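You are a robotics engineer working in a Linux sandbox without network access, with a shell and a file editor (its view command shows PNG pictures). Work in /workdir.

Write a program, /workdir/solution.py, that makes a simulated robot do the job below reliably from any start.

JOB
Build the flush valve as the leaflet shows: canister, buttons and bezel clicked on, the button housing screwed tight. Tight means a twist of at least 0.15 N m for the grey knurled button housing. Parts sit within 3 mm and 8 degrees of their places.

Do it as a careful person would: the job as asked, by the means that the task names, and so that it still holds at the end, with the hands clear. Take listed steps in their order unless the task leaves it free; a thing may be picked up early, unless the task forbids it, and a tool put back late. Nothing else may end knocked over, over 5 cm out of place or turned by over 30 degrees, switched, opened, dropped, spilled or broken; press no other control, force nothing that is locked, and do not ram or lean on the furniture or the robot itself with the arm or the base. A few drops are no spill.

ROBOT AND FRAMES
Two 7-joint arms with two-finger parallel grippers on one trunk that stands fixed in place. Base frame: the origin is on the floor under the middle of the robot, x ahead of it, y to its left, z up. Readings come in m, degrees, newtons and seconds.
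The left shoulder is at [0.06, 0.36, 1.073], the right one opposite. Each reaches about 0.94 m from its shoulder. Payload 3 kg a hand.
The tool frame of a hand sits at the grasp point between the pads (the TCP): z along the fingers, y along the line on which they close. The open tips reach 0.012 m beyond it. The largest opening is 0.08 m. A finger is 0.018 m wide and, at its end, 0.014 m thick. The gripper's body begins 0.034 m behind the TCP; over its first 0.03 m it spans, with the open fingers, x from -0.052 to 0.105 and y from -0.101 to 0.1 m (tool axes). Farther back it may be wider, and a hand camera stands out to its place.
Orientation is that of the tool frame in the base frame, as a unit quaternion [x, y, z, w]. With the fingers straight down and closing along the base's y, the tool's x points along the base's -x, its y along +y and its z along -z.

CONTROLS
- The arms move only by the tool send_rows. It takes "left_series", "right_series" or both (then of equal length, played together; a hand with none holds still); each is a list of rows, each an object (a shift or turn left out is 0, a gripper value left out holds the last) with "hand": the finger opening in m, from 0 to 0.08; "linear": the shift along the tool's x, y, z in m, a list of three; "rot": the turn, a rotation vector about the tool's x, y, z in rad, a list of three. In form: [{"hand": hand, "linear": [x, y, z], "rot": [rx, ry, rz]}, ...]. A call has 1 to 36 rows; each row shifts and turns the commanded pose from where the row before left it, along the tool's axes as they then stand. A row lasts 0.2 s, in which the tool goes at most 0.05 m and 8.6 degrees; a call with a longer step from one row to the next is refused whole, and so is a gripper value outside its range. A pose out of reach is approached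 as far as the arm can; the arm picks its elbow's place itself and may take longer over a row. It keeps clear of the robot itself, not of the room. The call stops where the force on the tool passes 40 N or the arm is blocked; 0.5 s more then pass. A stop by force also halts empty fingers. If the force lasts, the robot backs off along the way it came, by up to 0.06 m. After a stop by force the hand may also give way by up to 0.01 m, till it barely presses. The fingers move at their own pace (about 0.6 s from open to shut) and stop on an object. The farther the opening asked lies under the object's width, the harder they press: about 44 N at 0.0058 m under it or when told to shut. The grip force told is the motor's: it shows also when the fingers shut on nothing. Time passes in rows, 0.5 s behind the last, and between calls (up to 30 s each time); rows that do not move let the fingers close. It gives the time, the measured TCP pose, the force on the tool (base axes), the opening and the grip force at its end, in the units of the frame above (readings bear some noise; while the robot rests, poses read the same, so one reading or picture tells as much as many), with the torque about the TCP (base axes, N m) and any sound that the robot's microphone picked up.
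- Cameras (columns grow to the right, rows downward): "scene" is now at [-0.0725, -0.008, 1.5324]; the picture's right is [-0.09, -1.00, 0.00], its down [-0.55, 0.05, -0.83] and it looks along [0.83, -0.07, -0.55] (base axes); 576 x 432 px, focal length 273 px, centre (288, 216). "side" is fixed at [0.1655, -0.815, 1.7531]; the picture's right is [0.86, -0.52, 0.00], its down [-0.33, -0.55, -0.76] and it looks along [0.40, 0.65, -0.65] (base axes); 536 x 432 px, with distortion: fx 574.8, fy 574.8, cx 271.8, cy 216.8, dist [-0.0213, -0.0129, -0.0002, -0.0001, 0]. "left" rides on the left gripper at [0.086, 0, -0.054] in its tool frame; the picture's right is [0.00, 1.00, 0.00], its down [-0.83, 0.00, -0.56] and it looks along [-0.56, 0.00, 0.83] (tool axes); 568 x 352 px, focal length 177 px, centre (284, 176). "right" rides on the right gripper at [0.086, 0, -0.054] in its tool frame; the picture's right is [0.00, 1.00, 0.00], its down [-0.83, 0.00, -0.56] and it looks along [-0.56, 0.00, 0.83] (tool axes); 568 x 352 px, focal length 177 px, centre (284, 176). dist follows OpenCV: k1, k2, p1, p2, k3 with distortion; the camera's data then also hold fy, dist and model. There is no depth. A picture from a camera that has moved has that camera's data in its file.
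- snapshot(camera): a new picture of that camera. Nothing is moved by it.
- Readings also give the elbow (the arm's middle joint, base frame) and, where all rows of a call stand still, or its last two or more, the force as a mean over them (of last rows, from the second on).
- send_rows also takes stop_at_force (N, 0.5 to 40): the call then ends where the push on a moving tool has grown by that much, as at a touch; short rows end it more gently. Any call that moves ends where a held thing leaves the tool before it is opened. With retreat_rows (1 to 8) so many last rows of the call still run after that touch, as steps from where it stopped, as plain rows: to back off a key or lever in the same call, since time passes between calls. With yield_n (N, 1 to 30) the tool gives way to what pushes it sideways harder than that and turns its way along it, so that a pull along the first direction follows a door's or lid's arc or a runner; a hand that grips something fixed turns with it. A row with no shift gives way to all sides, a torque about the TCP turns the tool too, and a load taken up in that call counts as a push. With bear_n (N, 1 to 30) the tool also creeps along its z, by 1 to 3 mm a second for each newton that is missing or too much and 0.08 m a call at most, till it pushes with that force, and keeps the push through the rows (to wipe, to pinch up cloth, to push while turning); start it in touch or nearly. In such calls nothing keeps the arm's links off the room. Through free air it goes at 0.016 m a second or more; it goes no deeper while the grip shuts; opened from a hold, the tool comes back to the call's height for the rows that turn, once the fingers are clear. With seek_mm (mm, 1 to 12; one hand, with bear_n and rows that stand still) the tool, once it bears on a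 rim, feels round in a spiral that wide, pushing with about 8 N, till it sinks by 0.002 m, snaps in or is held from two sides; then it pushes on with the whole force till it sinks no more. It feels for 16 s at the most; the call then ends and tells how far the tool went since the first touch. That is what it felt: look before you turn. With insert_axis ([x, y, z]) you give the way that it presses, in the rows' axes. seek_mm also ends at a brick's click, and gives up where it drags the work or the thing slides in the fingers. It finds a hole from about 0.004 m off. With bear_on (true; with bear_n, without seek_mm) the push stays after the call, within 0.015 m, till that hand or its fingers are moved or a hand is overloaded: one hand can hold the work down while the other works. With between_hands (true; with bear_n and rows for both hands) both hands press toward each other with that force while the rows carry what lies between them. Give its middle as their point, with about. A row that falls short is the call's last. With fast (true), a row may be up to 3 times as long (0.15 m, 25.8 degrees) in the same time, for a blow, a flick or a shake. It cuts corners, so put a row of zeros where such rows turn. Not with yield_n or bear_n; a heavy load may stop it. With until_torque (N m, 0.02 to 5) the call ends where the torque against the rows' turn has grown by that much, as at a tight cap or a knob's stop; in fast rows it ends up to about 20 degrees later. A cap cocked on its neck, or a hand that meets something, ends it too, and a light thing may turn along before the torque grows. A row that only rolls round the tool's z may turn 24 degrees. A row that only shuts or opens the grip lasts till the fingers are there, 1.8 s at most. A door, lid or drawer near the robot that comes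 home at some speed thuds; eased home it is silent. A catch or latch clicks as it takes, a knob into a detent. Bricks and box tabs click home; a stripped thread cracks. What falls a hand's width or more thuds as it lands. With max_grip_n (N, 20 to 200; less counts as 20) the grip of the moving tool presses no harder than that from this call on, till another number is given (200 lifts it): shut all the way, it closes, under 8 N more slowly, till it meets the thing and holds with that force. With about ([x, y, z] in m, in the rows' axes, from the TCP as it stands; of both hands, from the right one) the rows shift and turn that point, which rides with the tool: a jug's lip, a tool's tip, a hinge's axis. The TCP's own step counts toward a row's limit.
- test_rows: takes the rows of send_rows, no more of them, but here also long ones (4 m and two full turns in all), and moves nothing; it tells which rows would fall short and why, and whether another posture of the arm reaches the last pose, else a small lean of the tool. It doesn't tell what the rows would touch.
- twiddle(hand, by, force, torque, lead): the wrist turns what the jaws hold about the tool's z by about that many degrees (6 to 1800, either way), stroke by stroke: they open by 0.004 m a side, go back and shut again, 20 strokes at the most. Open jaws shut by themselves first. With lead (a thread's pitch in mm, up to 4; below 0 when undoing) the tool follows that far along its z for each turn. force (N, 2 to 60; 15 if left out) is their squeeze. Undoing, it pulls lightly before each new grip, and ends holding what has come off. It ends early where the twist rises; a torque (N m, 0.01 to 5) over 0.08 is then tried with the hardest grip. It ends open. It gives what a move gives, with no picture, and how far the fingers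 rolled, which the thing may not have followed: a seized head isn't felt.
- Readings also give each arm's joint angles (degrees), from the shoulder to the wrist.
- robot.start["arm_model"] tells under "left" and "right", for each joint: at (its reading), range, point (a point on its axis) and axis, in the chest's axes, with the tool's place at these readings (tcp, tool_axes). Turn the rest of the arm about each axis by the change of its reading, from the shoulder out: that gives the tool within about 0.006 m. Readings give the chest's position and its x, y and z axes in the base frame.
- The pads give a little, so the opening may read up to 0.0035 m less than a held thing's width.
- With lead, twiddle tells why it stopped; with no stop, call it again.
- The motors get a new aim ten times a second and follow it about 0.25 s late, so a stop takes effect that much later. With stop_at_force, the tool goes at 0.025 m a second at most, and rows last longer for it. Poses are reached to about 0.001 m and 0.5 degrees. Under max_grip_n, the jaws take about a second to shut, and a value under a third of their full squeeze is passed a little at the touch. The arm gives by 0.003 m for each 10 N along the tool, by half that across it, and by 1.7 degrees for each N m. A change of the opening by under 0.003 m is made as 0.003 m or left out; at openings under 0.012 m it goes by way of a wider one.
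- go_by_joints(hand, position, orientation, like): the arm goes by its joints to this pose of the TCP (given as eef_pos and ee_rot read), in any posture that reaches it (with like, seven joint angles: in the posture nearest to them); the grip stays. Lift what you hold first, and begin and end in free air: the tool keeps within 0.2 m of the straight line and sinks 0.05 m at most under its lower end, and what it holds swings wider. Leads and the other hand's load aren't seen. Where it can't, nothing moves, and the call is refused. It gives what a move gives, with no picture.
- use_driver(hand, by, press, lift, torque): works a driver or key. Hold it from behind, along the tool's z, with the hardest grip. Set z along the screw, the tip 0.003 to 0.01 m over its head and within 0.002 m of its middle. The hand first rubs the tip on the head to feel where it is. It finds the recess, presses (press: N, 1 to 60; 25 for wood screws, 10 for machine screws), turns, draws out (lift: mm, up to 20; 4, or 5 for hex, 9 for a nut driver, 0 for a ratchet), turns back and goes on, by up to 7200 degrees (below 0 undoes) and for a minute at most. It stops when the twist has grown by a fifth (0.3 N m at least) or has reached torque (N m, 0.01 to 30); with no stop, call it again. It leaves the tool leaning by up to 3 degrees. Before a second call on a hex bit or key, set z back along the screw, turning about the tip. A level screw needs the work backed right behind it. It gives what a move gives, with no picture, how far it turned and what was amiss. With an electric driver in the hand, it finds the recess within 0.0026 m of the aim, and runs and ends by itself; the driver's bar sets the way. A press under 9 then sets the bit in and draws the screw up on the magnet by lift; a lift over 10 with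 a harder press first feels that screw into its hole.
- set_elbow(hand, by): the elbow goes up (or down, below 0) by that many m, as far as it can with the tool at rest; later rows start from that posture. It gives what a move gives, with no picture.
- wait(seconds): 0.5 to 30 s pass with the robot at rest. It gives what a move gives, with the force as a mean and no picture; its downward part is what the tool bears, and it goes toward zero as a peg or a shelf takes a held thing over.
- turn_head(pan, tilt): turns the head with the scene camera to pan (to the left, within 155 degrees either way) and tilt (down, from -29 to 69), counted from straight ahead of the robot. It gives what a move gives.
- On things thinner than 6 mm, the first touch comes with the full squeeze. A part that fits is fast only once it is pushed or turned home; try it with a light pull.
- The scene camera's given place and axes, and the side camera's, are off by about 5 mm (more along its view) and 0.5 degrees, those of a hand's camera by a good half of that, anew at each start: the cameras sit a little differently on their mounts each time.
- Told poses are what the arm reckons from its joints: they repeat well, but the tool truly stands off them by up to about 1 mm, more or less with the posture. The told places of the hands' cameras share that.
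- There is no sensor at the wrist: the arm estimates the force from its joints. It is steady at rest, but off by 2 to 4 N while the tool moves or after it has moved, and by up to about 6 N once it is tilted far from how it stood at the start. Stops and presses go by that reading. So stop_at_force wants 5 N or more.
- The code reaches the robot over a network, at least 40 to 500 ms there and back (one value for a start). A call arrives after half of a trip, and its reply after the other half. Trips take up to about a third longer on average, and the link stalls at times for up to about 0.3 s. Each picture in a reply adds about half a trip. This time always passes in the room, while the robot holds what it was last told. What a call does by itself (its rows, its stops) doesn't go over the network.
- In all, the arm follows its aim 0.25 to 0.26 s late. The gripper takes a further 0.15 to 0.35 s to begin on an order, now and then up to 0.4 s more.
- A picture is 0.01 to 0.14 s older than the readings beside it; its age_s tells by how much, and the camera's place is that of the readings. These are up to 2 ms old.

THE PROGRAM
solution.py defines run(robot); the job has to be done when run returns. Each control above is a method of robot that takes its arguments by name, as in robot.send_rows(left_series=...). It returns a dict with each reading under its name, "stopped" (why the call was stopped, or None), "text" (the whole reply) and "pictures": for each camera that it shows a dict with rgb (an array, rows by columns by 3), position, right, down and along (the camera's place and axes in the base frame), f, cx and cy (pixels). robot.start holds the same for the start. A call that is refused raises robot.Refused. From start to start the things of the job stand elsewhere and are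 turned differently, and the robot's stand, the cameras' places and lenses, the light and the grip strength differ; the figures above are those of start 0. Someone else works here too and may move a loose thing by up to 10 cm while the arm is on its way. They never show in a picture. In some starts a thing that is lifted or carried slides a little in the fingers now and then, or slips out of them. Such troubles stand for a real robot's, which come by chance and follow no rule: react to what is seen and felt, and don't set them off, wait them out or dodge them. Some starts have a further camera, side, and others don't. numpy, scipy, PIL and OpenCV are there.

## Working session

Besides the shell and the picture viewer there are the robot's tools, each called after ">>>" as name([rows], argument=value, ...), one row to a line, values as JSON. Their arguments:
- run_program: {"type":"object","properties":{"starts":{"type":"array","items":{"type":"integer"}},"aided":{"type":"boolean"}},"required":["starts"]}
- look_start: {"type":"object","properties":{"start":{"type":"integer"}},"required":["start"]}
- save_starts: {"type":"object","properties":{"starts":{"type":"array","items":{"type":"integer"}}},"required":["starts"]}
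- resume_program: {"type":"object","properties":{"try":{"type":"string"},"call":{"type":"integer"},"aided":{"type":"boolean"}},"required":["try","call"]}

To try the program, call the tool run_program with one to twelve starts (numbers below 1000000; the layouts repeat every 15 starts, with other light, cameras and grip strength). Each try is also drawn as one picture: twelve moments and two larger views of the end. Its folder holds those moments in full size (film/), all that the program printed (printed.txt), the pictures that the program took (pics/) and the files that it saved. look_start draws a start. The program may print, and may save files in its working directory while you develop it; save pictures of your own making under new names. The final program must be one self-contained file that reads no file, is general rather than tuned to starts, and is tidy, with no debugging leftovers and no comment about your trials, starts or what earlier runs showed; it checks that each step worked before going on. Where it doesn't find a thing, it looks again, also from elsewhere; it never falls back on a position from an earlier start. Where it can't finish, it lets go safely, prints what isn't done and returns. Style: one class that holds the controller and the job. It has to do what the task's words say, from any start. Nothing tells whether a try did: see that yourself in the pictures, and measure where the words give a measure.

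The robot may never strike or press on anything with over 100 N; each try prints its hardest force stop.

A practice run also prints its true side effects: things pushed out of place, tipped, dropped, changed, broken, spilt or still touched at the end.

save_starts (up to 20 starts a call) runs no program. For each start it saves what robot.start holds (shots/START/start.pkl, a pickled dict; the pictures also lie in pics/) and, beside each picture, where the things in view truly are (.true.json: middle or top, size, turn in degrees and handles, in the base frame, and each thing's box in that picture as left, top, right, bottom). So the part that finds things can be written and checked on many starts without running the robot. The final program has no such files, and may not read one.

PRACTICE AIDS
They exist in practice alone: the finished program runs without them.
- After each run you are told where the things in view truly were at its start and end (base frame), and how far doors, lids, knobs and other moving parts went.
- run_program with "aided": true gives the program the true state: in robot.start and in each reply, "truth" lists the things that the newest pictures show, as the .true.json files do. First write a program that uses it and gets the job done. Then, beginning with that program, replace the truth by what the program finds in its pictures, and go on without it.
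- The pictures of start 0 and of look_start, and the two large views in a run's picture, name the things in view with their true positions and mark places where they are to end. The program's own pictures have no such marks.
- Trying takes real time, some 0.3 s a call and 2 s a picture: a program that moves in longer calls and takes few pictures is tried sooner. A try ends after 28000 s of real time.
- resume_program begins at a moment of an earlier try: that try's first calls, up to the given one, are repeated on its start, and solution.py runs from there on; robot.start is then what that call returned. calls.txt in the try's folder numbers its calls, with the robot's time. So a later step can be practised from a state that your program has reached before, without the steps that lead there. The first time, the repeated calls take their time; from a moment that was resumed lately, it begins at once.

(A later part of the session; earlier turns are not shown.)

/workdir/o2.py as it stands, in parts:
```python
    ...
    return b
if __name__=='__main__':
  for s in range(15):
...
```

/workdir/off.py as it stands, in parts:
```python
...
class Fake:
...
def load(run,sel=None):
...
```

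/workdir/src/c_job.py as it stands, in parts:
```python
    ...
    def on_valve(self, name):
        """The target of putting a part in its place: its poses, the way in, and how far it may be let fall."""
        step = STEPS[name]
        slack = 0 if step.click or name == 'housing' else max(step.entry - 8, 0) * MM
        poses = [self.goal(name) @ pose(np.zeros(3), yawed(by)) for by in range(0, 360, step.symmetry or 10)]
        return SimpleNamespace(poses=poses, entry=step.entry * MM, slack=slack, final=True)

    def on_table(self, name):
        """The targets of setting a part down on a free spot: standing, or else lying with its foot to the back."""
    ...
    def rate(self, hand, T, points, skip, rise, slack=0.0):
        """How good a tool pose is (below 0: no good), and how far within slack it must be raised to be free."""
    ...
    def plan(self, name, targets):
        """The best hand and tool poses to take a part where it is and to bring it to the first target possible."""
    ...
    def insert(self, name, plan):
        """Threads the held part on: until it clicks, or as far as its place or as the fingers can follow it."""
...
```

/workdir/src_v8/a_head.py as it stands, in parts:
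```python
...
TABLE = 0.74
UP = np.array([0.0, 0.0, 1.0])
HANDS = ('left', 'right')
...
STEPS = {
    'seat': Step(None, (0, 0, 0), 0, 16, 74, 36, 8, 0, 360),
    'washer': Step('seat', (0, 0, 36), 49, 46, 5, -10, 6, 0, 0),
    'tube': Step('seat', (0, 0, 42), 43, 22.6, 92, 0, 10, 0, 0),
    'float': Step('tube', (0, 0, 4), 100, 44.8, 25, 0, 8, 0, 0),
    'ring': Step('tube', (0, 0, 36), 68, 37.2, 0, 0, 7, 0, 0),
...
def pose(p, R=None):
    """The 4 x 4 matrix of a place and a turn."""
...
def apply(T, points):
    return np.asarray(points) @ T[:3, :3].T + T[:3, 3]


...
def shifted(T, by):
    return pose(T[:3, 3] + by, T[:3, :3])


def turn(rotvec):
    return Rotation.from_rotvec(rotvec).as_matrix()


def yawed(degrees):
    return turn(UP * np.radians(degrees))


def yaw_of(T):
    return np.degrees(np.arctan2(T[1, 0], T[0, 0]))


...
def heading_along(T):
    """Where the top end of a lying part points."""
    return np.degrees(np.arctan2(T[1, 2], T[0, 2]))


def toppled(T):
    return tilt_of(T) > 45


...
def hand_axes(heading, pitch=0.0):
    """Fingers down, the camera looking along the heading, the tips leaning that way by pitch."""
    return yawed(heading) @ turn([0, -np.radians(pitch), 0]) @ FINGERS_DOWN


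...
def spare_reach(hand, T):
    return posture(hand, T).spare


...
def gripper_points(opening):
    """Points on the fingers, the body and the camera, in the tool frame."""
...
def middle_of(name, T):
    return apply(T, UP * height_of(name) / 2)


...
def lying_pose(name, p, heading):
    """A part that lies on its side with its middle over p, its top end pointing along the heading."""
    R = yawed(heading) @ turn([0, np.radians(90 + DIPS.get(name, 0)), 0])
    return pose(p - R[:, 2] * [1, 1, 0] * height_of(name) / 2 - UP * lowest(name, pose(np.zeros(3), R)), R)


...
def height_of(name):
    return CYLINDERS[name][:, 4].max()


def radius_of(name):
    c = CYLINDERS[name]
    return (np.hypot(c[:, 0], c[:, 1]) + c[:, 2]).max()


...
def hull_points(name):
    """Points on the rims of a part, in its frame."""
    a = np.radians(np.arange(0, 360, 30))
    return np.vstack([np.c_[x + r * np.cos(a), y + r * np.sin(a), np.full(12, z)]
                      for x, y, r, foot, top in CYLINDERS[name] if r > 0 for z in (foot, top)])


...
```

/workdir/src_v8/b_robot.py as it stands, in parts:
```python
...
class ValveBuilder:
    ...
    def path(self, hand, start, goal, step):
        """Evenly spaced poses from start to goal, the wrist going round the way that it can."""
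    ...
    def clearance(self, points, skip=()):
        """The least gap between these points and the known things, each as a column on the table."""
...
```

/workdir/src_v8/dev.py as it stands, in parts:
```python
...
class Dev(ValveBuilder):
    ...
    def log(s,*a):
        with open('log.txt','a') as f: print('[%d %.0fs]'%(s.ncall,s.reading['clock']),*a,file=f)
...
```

```bash
cd /workdir && cat src/b_search.py; cat src/dev.py; cat src/x4.py src/x10.py mk.sh
```

```text
    # ------------------------------------------------------------------ finding

    def edge_field(self, view, plane):
        """The picture's edges laid on a level map, as doubled angles, and the weight of each cell."""
        corner = apply(invert(self.camera(view)), plane[0, 0])
        lens = np.array([[view.f, 0, view.centre[0]], [0, view.f, view.centre[1]], [0, 0, 1]])
        warp = lens @ np.c_[self.camera(view)[:2, :3].T * CELL, corner]
        flat, strength, depth = (
            cv2.warpPerspective(layer, warp, plane.shape[1::-1], flags=cv2.INTER_LINEAR | cv2.WARP_INVERSE_MAP)
            for layer in (view.image, view.strength, view.depth))
        gx, gy = (cv2.Sobel(flat, -1, *order) for order in ((1, 0), (0, 1)))
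        cosine, sine = (cv2.transform(layer, np.ones((1, 3))) for layer in (gx * gx - gy * gy, 2 * gx * gy))
        weight = self.nearness(view, plane) * cv2.erode(np.float32(depth > 1), None)
        strength *= weight / (np.hypot(cosine, sine) + 1e-6)
        return cosine * strength, sine * strength, weight

    def nearness(self, view, points):
        """A weight that falls off with the distance from the camera."""
        rays = np.float32(points - self.camera(view)[:3, 3])
        return np.clip((0.45 - np.sqrt(np.einsum('...i,...i', rays, rays))) / 0.2, 0, 1)

    def colours_at(self, views, points):
        """The log colours that the views show at rows of points, and their weights."""
        logs = np.log([10 + cv2.remap(view.image, np.float32(self.project(view, points)), None, cv2.INTER_LINEAR)
                       for view in views])
        weights = np.array([self.nearness(view, points) * self.in_picture(view, points) for view in views])
        return logs @ np.float32([[1, 0, 1 / 3], [-1, -1, 1 / 3], [0, 1, 1 / 3]]), weights

    def circle_peaks(self, name, foot, views, ground):
        """The poses on the ground, raised by foot, at which the views show something like a part's top rims."""
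        rims = np.array([c for c, shape in zip(CYLINDERS[name], SHAPES[name]) if 't' in shape[-1]])
        shares = np.sqrt(np.abs(rims[:, 2])) / np.sqrt(np.abs(rims[:, 2])).sum()
        yaws = np.arange(0, STEPS[name].symmetry or 1, 10)
        scores, seen = np.zeros((len(yaws), *ground.shape[:2]), np.float32), 0.5
        for view in views:
            fields, supports = {top: self.edge_field(view, ground + UP * (foot + top)) for top in set(rims[:, 4])}, []
            for (_, _, r, _, top), share in zip(rims, shares):
                support, weight = ring_support(fields[top], abs(r))
                supports.append(support * float(share))
                seen = seen + weight * share
            for score, yaw in zip(scores, yaws):
                steps = -np.round(rims[:, :2] @ yawed(yaw)[:2, :2].T / CELL).astype(int)
                score += cv2.dilate(sum(np.roll(s, tuple(by), (1, 0)) for s, by in zip(supports, steps)), None)
        return [(score, pose(ground[i, j] + UP * foot, yawed(yaws[k])))
                for score, k, i, j in peaks_of(scores / seen, 100)]

    def line_peaks(self, name, foot, views, ground):
        """The poses on the ground, raised by foot, at which the views show something like a lying part."""
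        axis = middle_of(name, lying_pose(name, UP * foot, 0))
        cosine, sine, weight = sum(np.array(self.edge_field(view, ground + axis)) for view in views)
        headings = np.arange(0, 360, 6)
        scores = np.array([cv2.filter2D(np.float32((cosine * np.cos(a) + sine * np.sin(a)) / (weight + 0.5)), -1,
                                        side_view(name, heading))
                           for heading, a in zip(headings, np.radians(2 * headings))])
        return [(score, lying_pose(name, ground[i, j] + UP * foot, headings[k]))
                for score, k, i, j in peaks_of(scores, 100)]

    def likeness(self, name, poses, views, middle):
        """For each pose, how well the colours that the views show there suit the part, from 0 to 1."""
        colours, weights = self.colours_at(views, table_cells(middle, 0.25, 0.25)[::5, ::5])
        table = np.median(colours[weights > 0.2], axis=0)
        colours, weights = self.colours_at(views, np.array([apply(T, core_points(name)) for T in poses]))
        alike = np.exp(-(((colours - table - COLOURS[name]) / [0.45, 0.45, 1.0]) ** 2).sum(-1))
        return np.sqrt((alike * weights).sum((0, 2)) / (weights.sum((0, 2)) + 1))

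    def search(self, name, views, middle, size, foot, lying=False):
        """Candidates (score, pose), the best first, for a part within size of a place and at that height."""
        peaks = (self.line_peaks if lying else self.circle_peaks)(name, foot, views, table_cells(middle, size, size))
        peaks = [(score, T) for score, T in peaks if self.leaflet_gap(middle_of(name, T)[None]) > 0.005]
        alike = self.likeness(name, [T for _, T in peaks], views, middle) if peaks else []
        return sorted(((score * share, T) for (score, T), share in zip(peaks, alike)), key=lambda peak: -peak[0])

    @staticmethod
    def assign(candidates):
        """The best poses for the parts at which none overlaps another."""
        options = [(0.0, {})]
        for name, peaks in candidates.items():
            best = sorted((peak for peak in peaks if peak[0] > 0.15), key=lambda peak: -peak[0])[:8]
            options += [(total + score, {**chosen, name: T}) for total, chosen in options for score, T in best
                        if apart(name, T, chosen)]
            options = sorted(options, key=lambda option: -option[0])[:60]
        return options[0][1]

    def find_leaflet(self, views):
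        """The middle of the leaflet's lower front edge, with x pointing behind it."""
        ground = table_cells((0.98, 0), 0.2, 0.5)
        cosine, sine, weight = sum(np.array(self.edge_field(view, ground)) for view in views)
        x, y = np.meshgrid(np.arange(-0.12, 0.121, CELL), np.arange(-0.22, 0.221, CELL))
        options = []
        for yaw in np.radians(np.arange(-30, 31, 1.5)):
            across, along = x * np.cos(yaw) + y * np.sin(yaw), y * np.cos(yaw) - x * np.sin(yaw)
            line = np.float32(np.exp(-(across / 0.004) ** 2) * (np.abs(along) < 0.21))
            field = (cosine * np.cos(2 * yaw) + sine * np.sin(2 * yaw)) / (weight + 0.3)
            support = cv2.filter2D(field, -1, line / line.sum(), borderType=cv2.BORDER_CONSTANT)
            options.append((support.max(), pose(ground.reshape(-1, 3)[support.argmax()], turn(UP * yaw))))
        self.log('leaflet', max(o[0] for o in options))
        return max(options, key=lambda option: option[0])[1]

    def find_board(self):
        """The board's pose, from the parts that stand on it."""
        names = [name for name in ON_BOARD if name in self.world and self.world[name][2, 3] > TABLE + 0.004]
        if len(names) > 1:
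            along, middle = np.polyfit([ON_BOARD[name][0] * MM for name in names],
                                       [self.world[name][:2, 3] for name in names], 1)
            self.world['board'] = pose([*middle, TABLE], turn(UP * np.arctan2(along[1], along[0])))

    def survey_views(self, hand, rise):
        """Pictures of this hand's half of the table, the wrist going round on two spots."""
        views = []
        for x, y, z, rolls in ((0.62, 0.28, 0.205, [0]), (0.67, 0.18, 0.18, [-180, -90, 0, 90]),
                               (0.76, 0.1, 0.19, [10]), (0.79, 0.27, 0.2, [90, 0, -90, -180])):
            p = np.array([x - rise, y * SENSE[hand], TABLE + z + rise])
            for roll in rolls:
                self.travel(hand, pose(p, hand_axes(bearing(hand, p) + SENSE[hand] * roll)), 0.08, rest=2)
                views.append(self.snap(hand))
        self.park(hand)
        return views

    def true_up(self, hand, views, windows):
        """Calibrates a camera on the parts on its side and, while few edges fit, again from another guess."""
        mount, world, outcomes = self.mount[hand], self.world, []
        names = [name for name, T in world.items() if T[1, 3] * SENSE[hand] > -0.05]
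        for guess in sorted(grid([0, -0.006, 0.006], [0, -0.006, 0.006], [0]), key=np.linalg.norm):
            self.mount[hand], self.world = shifted(mount, guess), dict(world)
            outcomes.append((self.calibrate(hand, views, names, windows), self.mount[hand], self.world))
            self.log('calibrated', hand, '%.2f' % outcomes[-1][0], (self.mount[hand][:3, 3] - CAMERA_PLACE) * 1000)
            if outcomes[-1][0] > 0.62:
                break
        _, self.mount[hand], self.world = max(outcomes, key=lambda outcome: outcome[0])

    def survey(self, rise):
        """Looks over the whole table for the parts and trues up the cameras on them."""
        for hand in HANDS:
            self.park(hand)
        views = {hand: self.survey_views(hand, rise) for hand in HANDS}
        for windows in (np.repeat([12, 8, 6, 4, 3, 2], 3), np.repeat([4, 3, 2, 1.5], 3)):
            self.leaflet = self.find_leaflet(views['left'] + views['right'])
            candidates = {name: [peak for hand in HANDS for peak in self.search(
                name, views[hand], HALF[hand], 0.29, ON_BOARD.get(name, (0, 0))[1] * MM)] for name in STEPS}
            self.world = self.assign(candidates)
            self.report(candidates, self.world)
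            for hand in HANDS:
                self.true_up(hand, views[hand], windows)
        self.find_board()

    def look_around(self, near):
        """Pictures from over a place, the wrist going round."""
        hand, other = sorted(HANDS, key=lambda hand: np.linalg.norm(near - SHOULDER[hand]))
        self.park(other)
        p, views = np.array([np.clip(near[0] + 0.02, 0.55, 0.8), near[1], TABLE + 0.19]), []
        p[:2] += (SHOULDER[hand] - p)[:2] * max(1 - 0.74 / np.linalg.norm((SHOULDER[hand] - p)[:2]), 0)
        for roll in (0, 90, -90, -180):
            T = pose(p, hand_axes(bearing(hand, p) + SENSE[hand] * roll))
            while self.clearance(apply(T, self.bulk(hand, 0.08))) < 0.012 and T[2, 3] < TABLE + 0.24:
                T = shifted(T, UP * 0.01)
            self.travel(hand, T, 0.08, rest=2)
            views.append(self.snap(hand))
        self.park(hand)
        return views

    def closest(self, views, place):
        """Of the views that show a place, the four nearest to it."""
        views = [view for view in views if self.in_picture(view, place[None])[0] and self.nearness(view, place) > 0.1]
        return sorted(views, key=lambda view: -self.nearness(view, place))[:4]

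    def weigh(self, name, views, T):
        """Fits a part from a rough pose, and scores the outcome by its edges and its colour."""
        place, free = middle_of(name, T), askew(T)
        views = self.closest(views, place)
        if len(views) < 2:
            return Lead(0.0, place, {name: T})
        found, share = self.fit({name: T}, views, (6, 6, 0.3 + 3 * free, 8 * free, 8 * free, 12), (9, 6, 4, 3, 2, 1.5))
        T = found[name] if free else pose([*found[name][:2, 3], T[2, 3]], yawed(yaw_of(found[name])))
        points = apply(T, hull_points(name))
        odds = (lowest(name, T) > TABLE - 0.003 and self.leaflet_gap(middle_of(name, T)[None]) > 0.005
                and (apart(name, T, self.world) or self.near_goal(name, T)))
        if leaning(name, T):
            odds *= 0.9 if self.clearance(np.vstack([points, (points + points[::-1]) / 2]), [name]) < 0.01 else 0.7
        return Lead(odds * share * self.likeness(name, [T], views, place)[0], middle_of(name, T), {name: T})

    def locate(self, name, views, middle, size):
        """The best lead that the views give to a part that stands, lies, leans or has fallen onto the valve."""
        def best(foot, lying):
            peaks = self.search(name, views, middle, size, foot * MM, lying)
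            return [T for _, T in peaks if apart(name, T, self.world)][:3]

        if name in self.built:
            return self.locate_valve(views, middle, size)
        poses = [T for foot in {0, ON_BOARD.get(name, (0, 0))[1]} for T in best(foot, False)]
        if height_of(name) > 0.015:
            for T in best(0, True):
                poses += [T, lying_pose(name, middle_of(name, T) * [1, 1, 0] + UP * TABLE, heading_along(T) + 180)]
        if self.due(name):
            poses += self.landings(name, 0.012)
        leads = [self.weigh(name, views, T) for T in poses] + [Lead(0.0, middle, {name: pose(middle)})]
        for trial in range(200):
            leads.sort(key=lambda lead: -lead.score)
            if leads[0].score > SURE:
                break
            k = trial % min(len(leads), 6 - trial // 40)
            lead = self.weigh(name, views, jolted(name, leads[k].poses[name], self.dice))
            while lead.score > leads[k].score:
                leads[k], lead = lead, self.weigh(name, views, lead.poses[name])
        self.log('   leads', trial, *['%.2f %s;' % (l.score, ps(l.poses[name])) for l in leads[:3]])
        return max(leads, key=lambda lead: lead.score)

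    def locate_valve(self, views, middle, size):
        """The best lead that the views give to the valve, shifted or turned as a whole."""
        seat, leads = self.world['seat'], []
        places = [pose(seat[:3, 3], yawed(by) @ seat[:3, :3]) for by in range(-36, 13, 12)]
        for _, T in self.search('seat', views, middle, size, 0)[:4]:
            places += [T, pose(T[:3, 3], seat[:3, :3])]
        for T in places:
            valve = {name: T @ invert(seat) @ self.world[name] for name in self.built}
            found, share = self.fit(valve, self.closest(views, T[:3, 3] + UP * 0.03), (5, 5, 0, 0, 0, 8), FAR)
            leads.append(Lead(share, found['seat'][:3, 3], found))
        return max(leads, key=lambda lead: lead.score)

    def review(self, name, near):
        """Looks round a place for a part, and for its neighbours that have gone too. Returns the lead to the part."""
        views = self.look_around(near)
        gone = {other: T for other, T in self.world.items() if other in STEPS and other not in self.built
                and np.linalg.norm((T[:3, 3] - near)[:2]) < 0.14 and self.weigh(other, views, T).score < 0.35}
        for other in gone:
            del self.world[other]
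        for other, T in gone.items():
            lead = self.locate(other, views, T[:3, 3], 0.12)
            self.log('note neighbour', other, '%.2f' % lead.score, lead.place * 1000)
            self.world.update(lead.poses if lead.score > LIKELY else {other: T})
        if set(gone) & set(ON_BOARD):
            self.find_board()
        return self.locate(name, views, near, 0.17)

    def find_again(self, name, near):
        """Looks for a part round about where it was last, and then wherever a look over the table points to."""
        for hand in (None, *sorted(HANDS, key=lambda hand: np.linalg.norm(near - SHOULDER[hand]))):
            if hand:
                self.park(HANDS[hand == 'left'])
                near = self.locate(name, self.survey_views(hand, 0.04), HALF[hand], 0.29).place
            for _ in range(2):
                lead = self.review(name, near)
                if lead.score > LIKELY - 0.025 * self.attempt:
                    return self.world.update(lead.poses)
                near, before = lead.place, near
                if np.linalg.norm((near - before)[:2]) < 0.04:
                    break
        raise Trouble(f'the {name} is not to be found')

# ---------------------------------------------------------------- development harness
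import sys, pickle, time, zlib, base64, traceback
np.set_printoptions(precision=2, suppress=True, linewidth=170)
NAMES={'valve seat':'seat','red seal washer':'washer','black piston tube':'tube','yellow float':'float','steel weight ring':'ring','white overflow pipe':'pipe','orange pipe brace':'brace','blue push rod':'blue rod','green push rod':'green rod','blue valve canister':'canister','grey knurled button housing':'housing','large flush button':'large button','small flush button':'small button','chrome button bezel':'bezel','valve parts board':'board'}
def true_poses(truth):
    out={}
    for t in truth or []:
        if t['name'] in NAMES:
            n=NAMES[t['name']]; R=yawed(t['yaw']); p=np.array([*t['centre'][:2],t['foot_top_z'][0]])
            if n=='seat': p-=R@[0.015,0,0]
            if t.get('tilt',0)>20: p=np.array(t['centre']); R=R@turn([0,np.radians(t['tilt']),0])
            out[n]=pose(p,R)
    return out
def ps(T): return '%s yaw %.1f tilt %.1f'%(np.round(T[:3,3]*1000,1),heading_along(T) if toppled(T) else yaw_of(T),tilt_of(T))
class Dev(ValveBuilder):
    def __init__(s,robot):
        s.topple={}; s.ncall=0; s.trace=[]; s.tiles=[]; s.truth={}; s.views=[]
        super().__init__(robot); s.truth.update(true_poses(robot.start.get('truth')))
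    def log(s,*a):
        with open('log.txt','a') as f: print('[%d %.0fs]'%(s.ncall,s.reading['clock']),*a,file=f)
    def state_of(self, hand, goal):
        T = self.tool(hand) @ self.held[hand].pose
        return (T[:3, 3] - goal[:3, 3]) * 1000, '%.2f' % tilt_of(T), self.reading[hand + '_contact_force'], self.opening(hand) * 1000
    def mishap(s,hand,name):
        """practice only: has the fingers open during the next carry"""
        if name in s.topple: s.drop_at=s.topple.pop(name)
    def call(s,control,**kw):
        key=next((k for k in kw if k.endswith('_series')),None)
        if key and getattr(s,'drop_at',None) is not None:
            hand=key[:-7]; rows=kw[key]; k=int(s.drop_at*len(rows)); s.drop_at=None; held=s.held[hand]
            rows=[dict(r) for r in rows[:k+4]]; rows[max(k-1,0)]['hand']=min(held.width+.02,.08); s.held[hand]=None
            super().call(control,**{key:rows}); s.aim[hand]=s.read_pose(hand); s.world[held.name]=s.tool(hand)@held.pose
            raise s.missing(held.name,'the %s was let fall'%held.name)
        return super().call(control,**kw)
    def note(s,control,kw,rep):
        s.ncall+=1
        new=true_poses(rep.get('truth')); busy=[h.name for h in s.held.values() if h]+s.built
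        for n,T in new.items():
            if n in s.truth and n not in busy and np.linalg.norm((T-s.truth[n])[:3,3])>.004: s.log('note moved',n,(T-s.truth[n])[:3,3]*1000,'yaw %.0f'%wrap(yaw_of(T)-yaw_of(s.truth[n])))
        s.truth.update(new)
        s.trace.append((s.ncall,control,{k:(v if 'series' not in k else len(v)) for k,v in kw.items()},rep['text'],rep.get('truth')))
        known=('stops so far','left_mean force','right_mean force','stopped','text','clock','truth','pictures','taken','chest position','chest axes','head pan, tilt')
        extra={k:v for k,v in rep.items() if k not in known and not any(k.endswith(e) for e in('_eef_pos','_ee_rot','_contact_force','_moment','_gripper_width','_grasp_force','_joint angles','_elbow',"z of"))}
        extra={k:v for k,v in extra.items() if not k.startswith('stopped')}
        if extra or rep['stopped']: s.log('  >>',(rep['stopped'] or '')[:70],extra or '')
    def snap(s,hand):
        v=super().snap(hand); v.n=s.ncall
        s.views.append(dict(n=v.n,hand=hand,tool=v.tool,f=v.f,opening=s.opening(hand),centre=v.centre,mount=s.mount[hand].copy(),world=dict(s.world),held=None if not s.held[hand] else (s.held[hand].name,s.held[hand].pose.copy()),truth=dict(s.truth)))
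        return v
    def fit(s,things,views,spread,*a,**kw):
        out=super().fit(things,views,spread,*a,**kw)
        if kw.get('in_hand') and not np.allclose(list(things.values())[0],s.held[views[0].hand].pose) or sys._getframe(2).f_code.co_name=='refit' or sys._getframe(1).f_code.co_name=='refit' and len(a[0])>4: return out
        s.trace.append((s.ncall,'fit',dict(things=things,views=[v.n for v in views],spread=spread,a=a,kw=kw,out=out,world=dict(s.world),mount=dict(s.mount),held={h:x and (x.name,x.pose.copy()) for h,x in s.held.items()}),'',None))
        n=list(things)[0]; A,B=things[n],out[0][n]
        s.log('    fit',list(things),'H' if kw.get('in_hand') else '',len(views),'d',(B-A)[:3,3]*1000,'r',np.degrees(Rotation.from_matrix(B[:3,:3]@A[:3,:3].T).as_rotvec()),'share %.2f'%out[1])
        return out
    def take_stock(s,base):
        ok=super().take_stock(base)
        s.log('leaflet',ps(s.leaflet)); s.log('err',*['%s %.1f'%(n[:4],1000*np.linalg.norm((T-s.truth[n])[:3,3])) for n,T in s.world.items() if n in s.truth])
        s.checkpoint('survey'); return ok
    def state(s): return {k:getattr(s,k) for k in('aim','offset','mount','held','world','leaflet','built','truth','clicks','undone','ncall','lost','home','turned','topple')}
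    def checkpoint(s,tag):
        pickle.dump(s.state(),open('state_%d.pkl'%s.ncall,'wb')); s.log('== checkpoint',tag)
    def restore(s,blob):
        S=[pickle.loads(base64.b64decode(x)) for x in blob]
        S=min(S,key=lambda S:sum(difference(S['aim'][h],s.read_pose(h)) for h in HANDS))
        for k,v in S.items(): setattr(s,k,v)
        if 'snaps' in S: s.clicks=sum(STEPS[n].click>0 for n in s.built); s.undone=s.clicks-S['snaps']+S['pops']
    def dump(s):
        pickle.dump(dict(trace=s.trace,views=s.views),open('trace.pkl','wb'))
    def report(s,C,found):
        out=[]
        for n in STEPS:
            c=sorted(C[n],key=lambda o:-o[0])
            if not c: continue
            if n not in found: out.append(n[:4]+' MISSING %.0f'%(100*c[0][0])); continue
            sc=[x for x,T in c if T is found[n]][0]; riv=[x for x,T in c if np.linalg.norm((T-found[n])[:2,3])>.012 and apart(n,T,found)]
            err=np.linalg.norm((found[n]-s.truth[n])[:3,3])*1000 if n in s.truth else -1
            out.append('%s %.0f/%.0f'%(n[:4],100*sc,100*(riv or [0])[0])+(' ERR%.0f'%err if err>6 else ''))
        s.log('found',*out)
    def tr(s,*names):
        s.log('truth',*['%s %s;'%(n,ps(s.truth[n])) for n in names if n in s.truth])
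    def yaws(s,tag):
        t=s.truth
        if all(n in t for n in('seat','canister','brace','housing')):
            S,C,B,H=(yaw_of(t[n]) for n in('seat','canister','brace','housing')); s.log('note yaws',tag,'| true S %.0f H-C %.0f B-S %.0f'%(S,wrap(H-C),wrap(B-S,180)))
        else: s.log('note yaws',tag)
TOPPLE=['tube','tube','canister','pipe','green rod','blue rod','small button','large button','float','bezel','housing']; NTOP=0
def run(robot):
    b=Dev(robot)
    try:
        if 'BLOB' in globals() and robot.start['clock']>5:
            b.restore(BLOB)
            if b.lost: b.free_hands()
            if b.built[-1]=='housing' and b.holding(): b.persist(b.screw,'housing'); b.persist(b.press_home,'housing')
            b.topple.update(globals().get('MORE',{}))
            for name in list(STEPS)[len(b.built):]:
                b.persist(b.put_on,name)
                if name=='housing': b.checkpoint('screw'); b.persist(b.screw,name)
                if name=='housing' or STEPS[name].click: b.persist(b.press_home,name)
                b.checkpoint(name)
                if name==globals().get('LAST'): break
            b.withdraw()
        else:
            rng=np.random.default_rng(int(robot.start['pictures']['scene']['rgb'].sum()))
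            b.topple={str(n):rng.uniform(0,.7) for n in rng.permutation(TOPPLE)[:NTOP]}; b.log('topple',b.topple)
            b.build()
        print('done',b.reading['clock'],b.clicks,b.undone)
    except Exception:
        b.log(traceback.format_exc()); print(traceback.format_exc()[-100:])
    b.dump()
def run(robot):
    b=Dev(robot)
    try:
        b.persist(b.take_stock,'seat')
        b.draw_seat_near()
        plan=b.plan('washer',b.on_table('washer'))
        b.grasp(plan.hand,'washer',plan.pick,plan.width)
        b.go(plan.hand, shifted(b.aimed(plan.hand), UP * 0.04), step=0.015)
        b.put_away(plan.hand); b.checkpoint('away'); b.tr('washer')
        for k in range(2):
            try: b.put_on('washer'); break
            except Trouble as t:
                print(t); b.log('note',t); b.tr('washer'); b.snap('left'); b.snap('right'); b.free_hands(); b.find_again('washer',b.lost.pop('washer')); b.tr('washer')
    except Exception: print(traceback.format_exc())
    b.dump()
#!/bin/bash
# mk.sh xfile [state.pkl ...]
cd /workdir/src; cat [a-c]_*.py dev.py > ../solution.py; x=$1; shift
if [ -n "$1" ]; then echo "BLOB=[" >> ../solution.py; for f in "$@"; do echo "'$(base64 -w0 /workdir/$f)'," >> ../solution.py; done; echo "]" >> ../solution.py; fi
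cat $x.py >> ../solution.py; python -m py_compile ../solution.py
```

```bash
cd /workdir && ls runs/054_start211 | head -30; cat runs/054_start211/printed.txt; cat off.py; tail -5 runs/054_start211/calls.txt | cut -c1-300
```

```text
calls.txt
film
film.png
pics
printed.txt
solution.py
canister: the canister has been moved
large button: the large button slipped out of the fingers
large button: no arm can take the large button where it is
large button: no arm can take the large button where it is
large button: no arm can take the large button where it is
large button: no arm can take the large button where it is
large button: no arm can take the large button where it is
large button: no arm can take the large button where it is
large button: no arm can take the large button where it is
giving up on the large button
Not done: large button, bezel.
"""offline helpers"""
import pickle,glob,re,sys,time,json,os
from PIL import Image
def source(extra=()):
    return ''.join(open(f).read() for f in sorted(glob.glob('/workdir/src/[a-c]_*.py')))+open('/workdir/src/dev.py').read()
exec(compile(source(),'all','exec'))
ValveBuilder.log=lambda *a:None
class Fake:
    def __init__(s): s.start=pickle.load(open('/workdir/shots/0/start.pkl','rb'))
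def rundir(run): return run if os.path.isdir(run) else glob.glob(f'/workdir/runs/{run}')[0]
def _B(v):
    b=ValveBuilder(Fake()); b.mount[v.hand]=v.mount; return b
def load(run,sel=None):
    d=rundir(run); D=pickle.load(open(d+'/trace.pkl','rb'))
    files=sorted(f for f in glob.glob(d+'/pics/*.png') if not os.path.basename(f).startswith('000'))
    files.sort(key=lambda f:int(os.path.basename(f).split('_')[0]))
    files=[f for f in files if 'left' in f or 'right' in f][-len(D['views']):]
    V={}
    for v,f in zip(D['views'],files):
        if sel is not None and not sel(len(V),v['n']): continue
        v=SimpleNamespace(**v); v.file=f; v.rgb=np.asarray(Image.open(f).convert('RGB')); v.image=cv2.GaussianBlur(v.rgb.astype(np.float32),(0,0),.6); v.strength=edge_strength(v.image); v.depth=_B(v).gripper_depth(v,v.opening); V[v.n]=v
    return V,D['trace']
def builder(v=None):
    b=ValveBuilder(Fake())
    if v is not None:
        b.mount[v.hand]=v.mount; b.world=dict(v.world); b.held[v.hand]=v.held and SimpleNamespace(name=v.held[0],pose=v.held[1])
    return b
def tile(b,v,things,S=320,label='',pad=24):
    uv=[b.project(v,apply(T,b.edges_of(v,n,dict(things))[0])) for n,T in things]
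    allp=np.vstack([b.project(v,apply(T,hull_points(n))) for n,T in things]); allp=np.clip(allp,0,[568,352])
    mid=(allp.max(0)+allp.min(0))/2; z=S/((allp.max(0)-allp.min(0)).max()+pad)
    A=np.array([[z,0,S/2-z*mid[0]],[0,z,S/2-z*mid[1]]]); im=cv2.warpAffine(v.rgb,A,(S,S),flags=cv2.INTER_CUBIC)
    for k,U in enumerate(uv):
        for u in U: cv2.circle(im,tuple(np.round((u*z+A[:,2])*8).astype(int)),7,[(255,0,255),(0,255,255),(0,255,0)][k%3],-1,cv2.LINE_AA,3)
    cv2.putText(im,'%s %s'%(v.n,label),(2,12),0,.45,(0,255,0)); return im
def sheet(tiles,out='/tmp/a.png',cols=5):
    tiles=list(tiles)
    while len(tiles)%cols: tiles.append(tiles[0]*0)
    Image.fromarray(np.vstack([np.hstack(tiles[i:i+cols]) for i in range(0,len(tiles),cols)])).save(out)
def mstr(M): return '%s %s'%((M[:3,3]-CAMERA_PLACE)*1000,np.degrees(Rotation.from_matrix(M[:3,:3]@CAMERA_AXES.T).as_rotvec()))
def fits(run,sel,cols=5,S=300,out='/tmp/a.png'):
    """tiles of the logged fits for which sel(call,kw) holds"""
    V,tr=load(run); tiles=[]
    for n,c,kw,_,_ in tr:
        if c=='fit' and sel(n,kw):
            for k in kw['views']:
                v=V[k]; b=builder(v); b.mount=kw['mount']; b.world=kw['world']; h=kw['held'][v.hand]; b.held[v.hand]=h and SimpleNamespace(name=h[0],pose=h[1])
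                th=[(nm,v.tool@T if kw['kw'].get('in_hand') else T) for nm,T in kw['out'][0].items()]
                tiles.append(tile(b,v,th,S,label=list(kw['things'])[-1]+' %.2f'%kw['out'][1]))
    sheet(tiles,out,cols)
def crops(run,ns,box=(164,60,404,300),z=1.5,cols=4,out='/tmp/a.png'):
    V,tr=load(run); tiles=[]
    for n in ns:
        im=cv2.resize(V[n].rgb[box[1]:box[3],box[0]:box[2]],None,fx=z,fy=z,interpolation=cv2.INTER_CUBIC); cv2.putText(im,str(n),(2,12),0,.45,(0,255,0)); tiles.append(im)
    sheet(tiles,out,cols)
481 977.4 s snapshot
482 980.9 s send_rows
483 981.0 s snapshot
484 986.9 s send_rows
485 989.3 s go_by_joints
```

View /workdir/runs/054_start211/film.png

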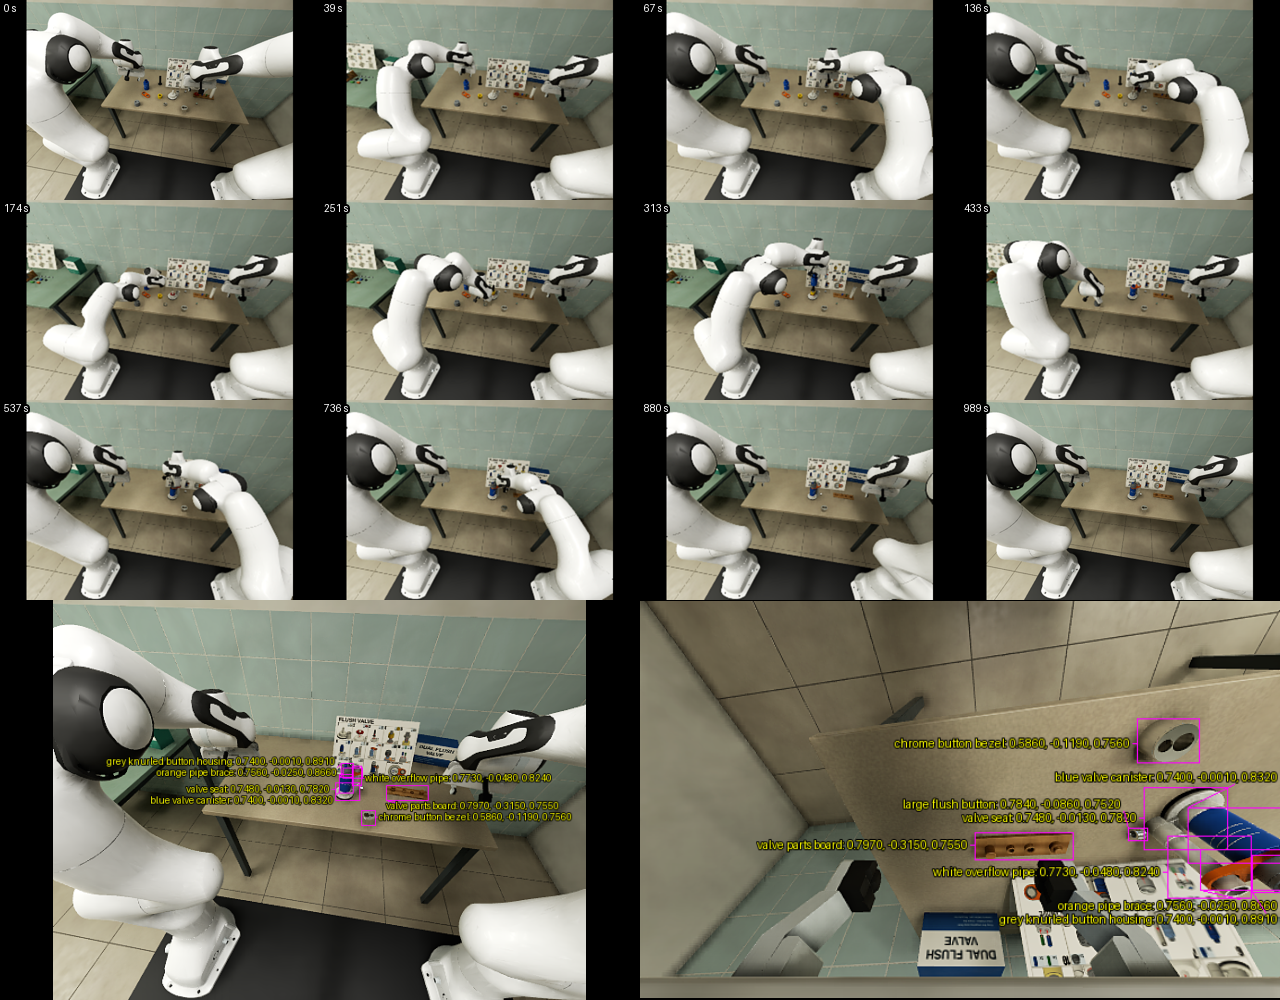

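```bash
cd /workdir && ls runs/053_start*/state_* | awk -F/ '{print $2}' | uniq -c; grep -h "checkpoint" runs/053_start203/log.txt; grep -h "note found" runs/0[3-5]*/log.txt | cut -c1-140 | tail -70
```

```text
     17 053_start190
     18 053_start192
     15 053_start197
     15 053_start199
     15 053_start200
     15 053_start201
     16 053_start202
     15 053_start203
     16 053_start204
     16 053_start206
     16 053_start208
     17 053_start209
[44 109s] == checkpoint survey
[87 220s] == checkpoint washer
[131 308s] == checkpoint tube
[155 360s] == checkpoint float
[187 426s] == checkpoint ring
[213 484s] == checkpoint canister
[239 536s] == checkpoint pipe
[264 590s] == checkpoint brace
[286 634s] == checkpoint screw
[370 816s] == checkpoint housing
[396 874s] == checkpoint green rod
[424 933s] == checkpoint blue rod
[451 992s] == checkpoint small button
[476 1045s] == checkpoint large button
[502 1104s] == checkpoint bezel
[172 317s] note found canister [802.6 271.9 740. ] yaw 2.0 tilt 0.0
[242 540s] note found brace [712.2 310.4 740. ] yaw 100.4 tilt 0.0
[264 584s] note found brace [708.3 309.7 740. ] yaw 101.0 tilt 0.0
[161 326s] note found canister [826.  282.7 740. ] yaw -44.0 tilt 0.0
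[111 237s] note found float [599.3 173.4 740. ] yaw 2.8 tilt 0.0
[154 351s] note found float [732.6 150.8 740. ] yaw -1.7 tilt 0.0
[133 263s] note found ring [602.1  76.3 740. ] yaw 0.0 tilt 0.0
[142 291s] note found ring [668.3  68.1 740. ] yaw 0.0 tilt 0.0
[157 324s] note found ring [668.2  68.2 740. ] yaw -0.0 tilt 0.0
[416 820s] note found blue rod [ 824.8 -159.6  748. ] yaw -0.3 tilt 0.0
[229 440s] note found brace [858.  282.2 740. ] yaw 88.9 tilt 0.0
[237 460s] note found brace [857.9 282.2 740. ] yaw 88.9 tilt 0.0
[245 479s] note found brace [858.  282.2 740. ] yaw 88.9 tilt 0.0
[253 499s] note found brace [858.1 282.4 740. ] yaw 88.9 tilt 0.0
[261 519s] note found brace [857.9 282.3 740. ] yaw 88.9 tilt 0.0
[269 538s] note found brace [858.  282.3 740. ] yaw 88.9 tilt 0.0
[277 558s] note found brace [857.8 282.3 740. ] yaw 89.0 tilt 0.0
[108 236s] note found tube [820.  167.2 740. ] yaw -2.8 tilt 0.0
[179 367s] note found ring [681.4  76.5 740. ] yaw 0.0 tilt 0.0
[229 440s] note found brace [858.  282.2 740. ] yaw 88.9 tilt 0.0
[250 477s] note found brace [863.6 281.9 740. ] yaw 95.1 tilt 0.0
[270 512s] note found brace [869. 282. 740.] yaw 100.8 tilt 0.0
[290 546s] note found brace [875.6 283.  740. ] yaw 107.7 tilt 0.0
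[311 582s] note found brace [882.9 284.8 740. ] yaw 115.5 tilt 0.0
[331 618s] note found brace [891.2 289.6 740. ] yaw 127.5 tilt 0.0
[354 659s] note found brace [895.4 292.4 740. ] yaw 132.8 tilt 0.0
[374 695s] note found brace [902.5 299.8 740. ] yaw 145.0 tilt 0.0
[229 440s] note found brace [857.9 282.1 740. ] yaw 88.9 tilt 0.0
[161 311s] note found ring [640.5 134.6 740. ] yaw -0.0 tilt 0.0
[402 727s] note found seat [722.9  -3.4 740. ] yaw -84.3 tilt 0.0
[112 242s] note found float [743.6 105.  740. ] yaw 1.3 tilt 0.0
[254 500s] note found housing [604.3 358.4 740. ] yaw -99.7 tilt 0.0
[136 306s] note found ring [575.2   0.6 740. ] yaw 0.0 tilt 0.0
[156 314s] note found ring [643.1  63.7 740. ] yaw -0.0 tilt 0.0
[160 332s] note found ring [580.7  10.8 740. ] yaw 0.0 tilt 0.0
[173 371s] note found canister [806.4 228.8 740. ] yaw -162.7 tilt 0.0
[656 1428s] note found seat [746.7   5.8 740.3] yaw -53.4 tilt 0.0
[936 2190s] note found seat [746.7   5.8 740.3] yaw -53.4 tilt 0.0
[953 2235s] note found large button [ 583.8 -174.1  740. ] yaw 0.0 tilt 0.0
[609 1902s] note found canister [929.6 242.2 740. ] yaw -85.7 tilt 0.0
[172 340s] note found canister [793.5 290.7 740. ] yaw 19.6 tilt 0.0
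[161 322s] note found float [707.2  17.7 786.4] yaw -97.2 tilt 1.6
[296 568s] note found housing [668.4 151.6 740. ] yaw -57.2 tilt 0.0
[527 1080s] note found seat [707.9  21.3 740. ] yaw -80.5 tilt 0.0
[676 1346s] note found large button [ 780.7 -102.2  740. ] yaw 0.0 tilt 0.0
[693 1378s] note found large button [ 780.9 -102.3  740. ] yaw -0.0 tilt 0.0
[720 1423s] note found large button [ 780.8 -102.5  740. ] yaw 0.0 tilt 0.0
[737 1455s] note found large button [ 780.8 -102.2  740. ] yaw -0.0 tilt 0.0
[754 1488s] note found large button [ 780.5 -102.3  740. ] yaw 0.0 tilt 0.0
[771 1520s] note found large button [ 780.5 -102.1  740. ] yaw -0.0 tilt 0.0
[150 322s] note found ring [668.   67.6 740. ] yaw 0.0 tilt 0.0
[166 358s] note found ring [667.9  67.5 740. ] yaw -0.0 tilt 0.0
[105 224s] note found float [802.7 114.3 740. ] yaw 0.0 tilt 0.0
[443 808s] note found bezel [ 596.9 -238.9  740. ] yaw -121.3 tilt 0.0
[464 846s] note found bezel [ 596.4 -239.1  740. ] yaw -118.4 tilt 0.0
[127 250s] note found float [726.3  83.3 740. ] yaw 0.6 tilt 0.0
[440 839s] note found large button [ 594.6 -165.7  740. ] yaw -0.0 tilt 0.0
[398 703s] note found blue rod [ 811.6 -237.1  748. ] yaw -0.0 tilt 0.0
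[114 238s] note found float [744.7 102.3 740. ] yaw -1.2 tilt 0.0
[154 293s] note found ring [688.5  70.4 740. ] yaw 0.0 tilt 0.0
[175 334s] note found ring [688.6  71.3 740. ] yaw -0.0 tilt 0.0
```

```bash
cd /workdir && cat > /tmp/cov.py <<'EOF'
import sys; sys.path.insert(0,'/workdir')
from off import *
ORDER=list(STEPS)
def state_before(run,name):
    for f in sorted(glob.glob(f'/workdir/runs/{run}/state_*.pkl'),key=lambda f:int(re.findall(r'state_(\d+)',f)[0])):
        S=pickle.load(open(f,'rb'))
        if len(S['built'])==ORDER.index(name) and not S['lost'] and not any(S['held'].values()): last=S
    return last
def mk(S):
    b=ValveBuilder(Fake())
    for k in('world','leaflet','built','home'): setattr(b,k,type(S[k])(S[k]) if k in('world','built') else S[k])
    return b
def sample(b,name,lying,rng,R=0.13):
    while True:
        a=rng.uniform(0,6.283); r=rng.uniform(0.04,R); p=b.world['seat'][:3,3]*[1,1,0]+[r*np.cos(a),r*np.sin(a),TABLE]
        T=lying_pose(name,p,rng.uniform(0,360)) if lying else pose(p,yawed(rng.uniform(0,360)))
        pts=apply(T,hull_points(name)); pts=np.vstack([pts,(pts+pts[::-1])/2])
        if b.clearance(pts*[1,1,0]+UP*(TABLE+.003),[name])>0.001: return T
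if __name__=='__main__':
    N=int(sys.argv[1]); rng=np.random.default_rng(1); runs=sorted(os.path.basename(d) for d in glob.glob('/workdir/runs/053_*'))
    for name,lying in [('large button',1),('large button',0),('green rod',1),('bezel',0),('housing',0),('housing',1),('brace',0),('pipe',1),('canister',1),('canister',0),('ring',0),('float',0),('tube',1)]:
        fails=[];t=time.time()
        for k in range(N):
            S=state_before(runs[k%len(runs)],name); b=mk(S); T=b.world[name]=sample(b,name,lying,rng)
            direct = not (STEPS[name].symmetry and toppled(T))
            try: b.plan(name,[b.on_valve(name)]*direct+b.on_table(name))
            except Trouble: fails.append(np.round((middle_of(name,T)-S['world']['seat'][:3,3])[:2]*1000).astype(int).tolist())
        print(name,lying,len(fails),'/',N,'%.1fs'%((time.time()-t)/N),fails,flush=True)
EOF
timeout 570 python /tmp/cov.py 16
```

```text
large button 1 9 / 16 4.1s [[65, -22], [18, 61], [102, -25], [16, -94], [85, 22], [90, 37], [-53, -35], [13, -56], [-22, -113]]
large button 0 7 / 16 1.2s [[62, -48], [99, 15], [64, 2], [-15, -98], [65, -72], [62, -2], [57, 28]]
green rod 1 7 / 16 2.1s [[45, 37], [108, -19], [5, -94], [10, -87], [74, -17], [41, -63], [64, 0]]
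bezel 0 4 / 16 1.3s [[113, 58], [107, -32], [105, -25], [55, -55]]
housing 0 5 / 16 1.3s [[86, -43], [79, -17], [70, 26], [93, -32], [74, -45]]
housing 1 2 / 16 5.5s [[76, -6], [-17, -117]]
brace 0 4 / 16 0.4s [[102, -58], [93, -79], [107, -51], [111, -48]]
pipe 1 2 / 16 4.6s [[105, -13], [70, 52]]
canister 1 1 / 16 4.5s [[106, -37]]
canister 0 0 / 16 1.4s []
ring 0 2 / 16 2.1s [[105, -52], [86, -9]]
float 0 1 / 16 3.4s [[96, -29]]
```

```bash
cd /workdir && cat > /tmp/sl.py <<'EOF'
import glob,re
for d in sorted(glob.glob('/workdir/runs/0[2-5]*_start*')):
    try: L=open(d+'/log.txt').read().split('\n')
    except: continue
    for i,l in enumerate(L):
        if 'slipped' in l:
            g=[x for x in L[:i] if ' grip ' in x]; f=[x for x in L[i:] if 'note found' in x]
            t=lambda x:int(re.findall(r' (\d+)s\]',x)[0])
            seen=[x for x in L[L.index(g[-1]):i] if 'fit' in x] if g else []
            print(d[14:],l.split('note')[1].split(' slipped')[0],'dt',t(l)-t(g[-1]) if g else '?','calls',int(l[1:].split()[0])-int(g[-1][1:].split()[0]) if g else '?',len(seen),f[0].split('found')[1] if f else '')
EOF
python /tmp/sl.py | cut -c1-150; cat runs/0*/printed.txt | grep -c slipped; grep -l "done\|built" runs/0[2-5]*/printed.txt | wc -l
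```

```text
020_start136  the washer dt 3 calls 2 0  washer [ 784.1 -185.4  740. ] yaw -0.0 tilt 0.0
022_start141  the tube dt 1 calls 1 0  tube [862.4 141.9 740. ] yaw 2.1 tilt 0.0
022_start141  the ring dt 6 calls 2 0  ring [ 624.5 -184.9  740. ] yaw -0.0 tilt 0.0
022_start141  the green rod dt 2 calls 1 0  green rod [ 818.5 -336.6  748.1] yaw 3.5 tilt 8.9
022_start147  the pipe dt 7 calls 2 0  pipe [718.2 -17.9 769.4] yaw -61.3 tilt 97.2
022_start147  the housing dt 5 calls 2 0  housing [636.5 158.3 740. ] yaw -123.8 tilt 0.0
030_start150  the brace dt 4 calls 2 0  brace [712.2 310.4 740. ] yaw 100.4 tilt 0.0
030_start150  the brace dt 4 calls 2 0  brace [708.3 309.7 740. ] yaw 101.0 tilt 0.0
030_start151  the canister dt 1 calls 1 0  canister [826.  282.7 740. ] yaw -44.0 tilt 0.0
030_start153  the float dt 1 calls 1 0  float [732.6 150.8 740. ] yaw -1.7 tilt 0.0
033_start170  the blue rod dt 4 calls 2 0  blue rod [ 824.8 -159.6  748. ] yaw -0.3 tilt 0.0
033_start175  the tube dt 1 calls 1 0  tube [820.  167.2 740. ] yaw -2.8 tilt 0.0
033_start175  the ring dt 1 calls 1 0  ring [681.4  76.5 740. ] yaw 0.0 tilt 0.0
050_start176  the ring dt 3 calls 2 0  ring [640.5 134.6 740. ] yaw -0.0 tilt 0.0
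050_start183  the float dt 5 calls 2 0  float [743.6 105.  740. ] yaw 1.3 tilt 0.0
051_start184  the canister dt 3 calls 2 0  canister [806.4 228.8 740. ] yaw -162.7 tilt 0.0
051_start197  the housing dt 4 calls 2 0  housing [668.4 151.6 740. ] yaw -57.2 tilt 0.0
053_start192  the bezel dt 1 calls 1 0  bezel [ 596.9 -238.9  740. ] yaw -121.3 tilt 0.0
053_start192  the bezel dt 1 calls 1 0  bezel [ 596.4 -239.1  740. ] yaw -118.4 tilt 0.0
053_start206  the blue rod dt 4 calls 2 0  blue rod [ 811.6 -237.1  748. ] yaw -0.0 tilt 0.0
053_start208  the float dt 4 calls 2 0  float [744.7 102.3 740. ] yaw -1.2 tilt 0.0
053_start209  the ring dt 4 calls 2 0  ring [688.5  70.4 740. ] yaw 0.0 tilt 0.0
053_start209  the ring dt 4 calls 2 0  ring [688.6  71.3 740. ] yaw -0.0 tilt 0.0
34
106
```

```bash
cd /workdir && cat > /tmp/cov2.py <<'EOF'
import sys; sys.path.insert(0,'/tmp')
from cov import *
def free(b,name):
    """feasible rough grips: any heading, pitch, side"""
    T=b.world[name]; mid=middle_of(name,T); w=2*radius_of(name) if not toppled(T) else min(np.hypot(2*radius_of(name),height_of(name)),2*radius_of(name)+.006)
    out=[]; pts=gripper_points(w+0.006)
    for hand in HANDS:
        for h,pitch,side in product(range(0,360,10),range(-70,71,10),(0,-10,10,-20,20)):
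            R=turn(yawed(h)[:,0]*np.radians(side))@hand_axes(h,pitch)
            if spare_reach(hand,pose(mid,R))<0.005: continue
            P=pose(mid,R); up=max(TABLE+.0015-apply(P,pts[:108])[:,2].min(),0); P=shifted(P,UP*up)
            sc=b.rate(hand,P,pts,name,0.05)[0]
            if sc>0: out.append((round(sc,2),hand,h,pitch,side))
    return sorted(out,reverse=True)
if __name__=='__main__':
    rng=np.random.default_rng(1); runs=sorted(os.path.basename(d) for d in glob.glob('/workdir/runs/053_*'))
    for name,lying in [('large button',1),('large button',0)]:
        for k in range(16):
            S=state_before(runs[k%len(runs)],name); b=mk(S); T=b.world[name]=sample(b,name,lying,rng)
            try: b.plan(name,[b.on_valve(name)]+b.on_table(name))
            except Trouble:
                b.world[name]=T; o=free(b,name)
                print(name,lying,np.round(S['world']['seat'][:2,3]*1000),round(yaw_of(S['world']['seat'])),np.round((middle_of(name,T)-S['world']['seat'][:3,3])[:2]*1000),round(heading_along(T)),len(o),len([x for x in o if x[4]==0]),o[:2],flush=True)
EOF
timeout 570 python /tmp/cov2.py
```

```text
large button 1 [711.  19.] -123 [ 65. -22.] 152 0 0 []
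large button 1 [731.  17.] -121 [18. 61.] -90 0 0 []
large button 1 [753.  -8.] -94 [102. -25.] -165 0 0 []
large button 1 [721.   5.] -89 [ 16. -94.] -30 0 0 []
large button 1 [728.   4.] -125 [85. 22.] 165 3 0 [(np.float64(2.37), 'left', 210, 0, 20), (np.float64(2.08), 'left', 200, 0, 20)]
large button 1 [721.   2.] -84 [90. 37.] -53 13 0 [(np.float64(3.09), 'left', 220, 0, 20), (np.float64(2.99), 'left', 210, 0, 20)]
large button 1 [717.  22.] -62 [-53. -35.] -58 0 0 []
large button 1 [711.  19.] -123 [ 13. -56.] -71 0 0 []
large button 1 [725.   2.] -101 [ -22. -113.] 101 0 0 []
large button 0 [711.  19.] -123 [ 62. -48.] 0 4 0 [(np.float64(2.66), 'right', 150, 10, -20), (np.float64(2.58), 'right', 140, 20, -20)]
large button 0 [708.  25.] -82 [99. 15.] 0 8 0 [(np.float64(3.01), 'left', 200, 0, 20), (np.float64(2.9), 'left', 210, 0, 20)]
large button 0 [753.  -8.] -94 [64.  2.] 0 0 0 []
large button 0 [728.   4.] -125 [-15. -98.] 0 0 0 []
large button 0 [721.   2.] -84 [ 65. -72.] 0 0 0 []
large button 0 [713. -16.] -99 [62. -2.] 0 0 0 []
large button 0 [747.   7.] -57 [57. 28.] 0 0 0 []
```

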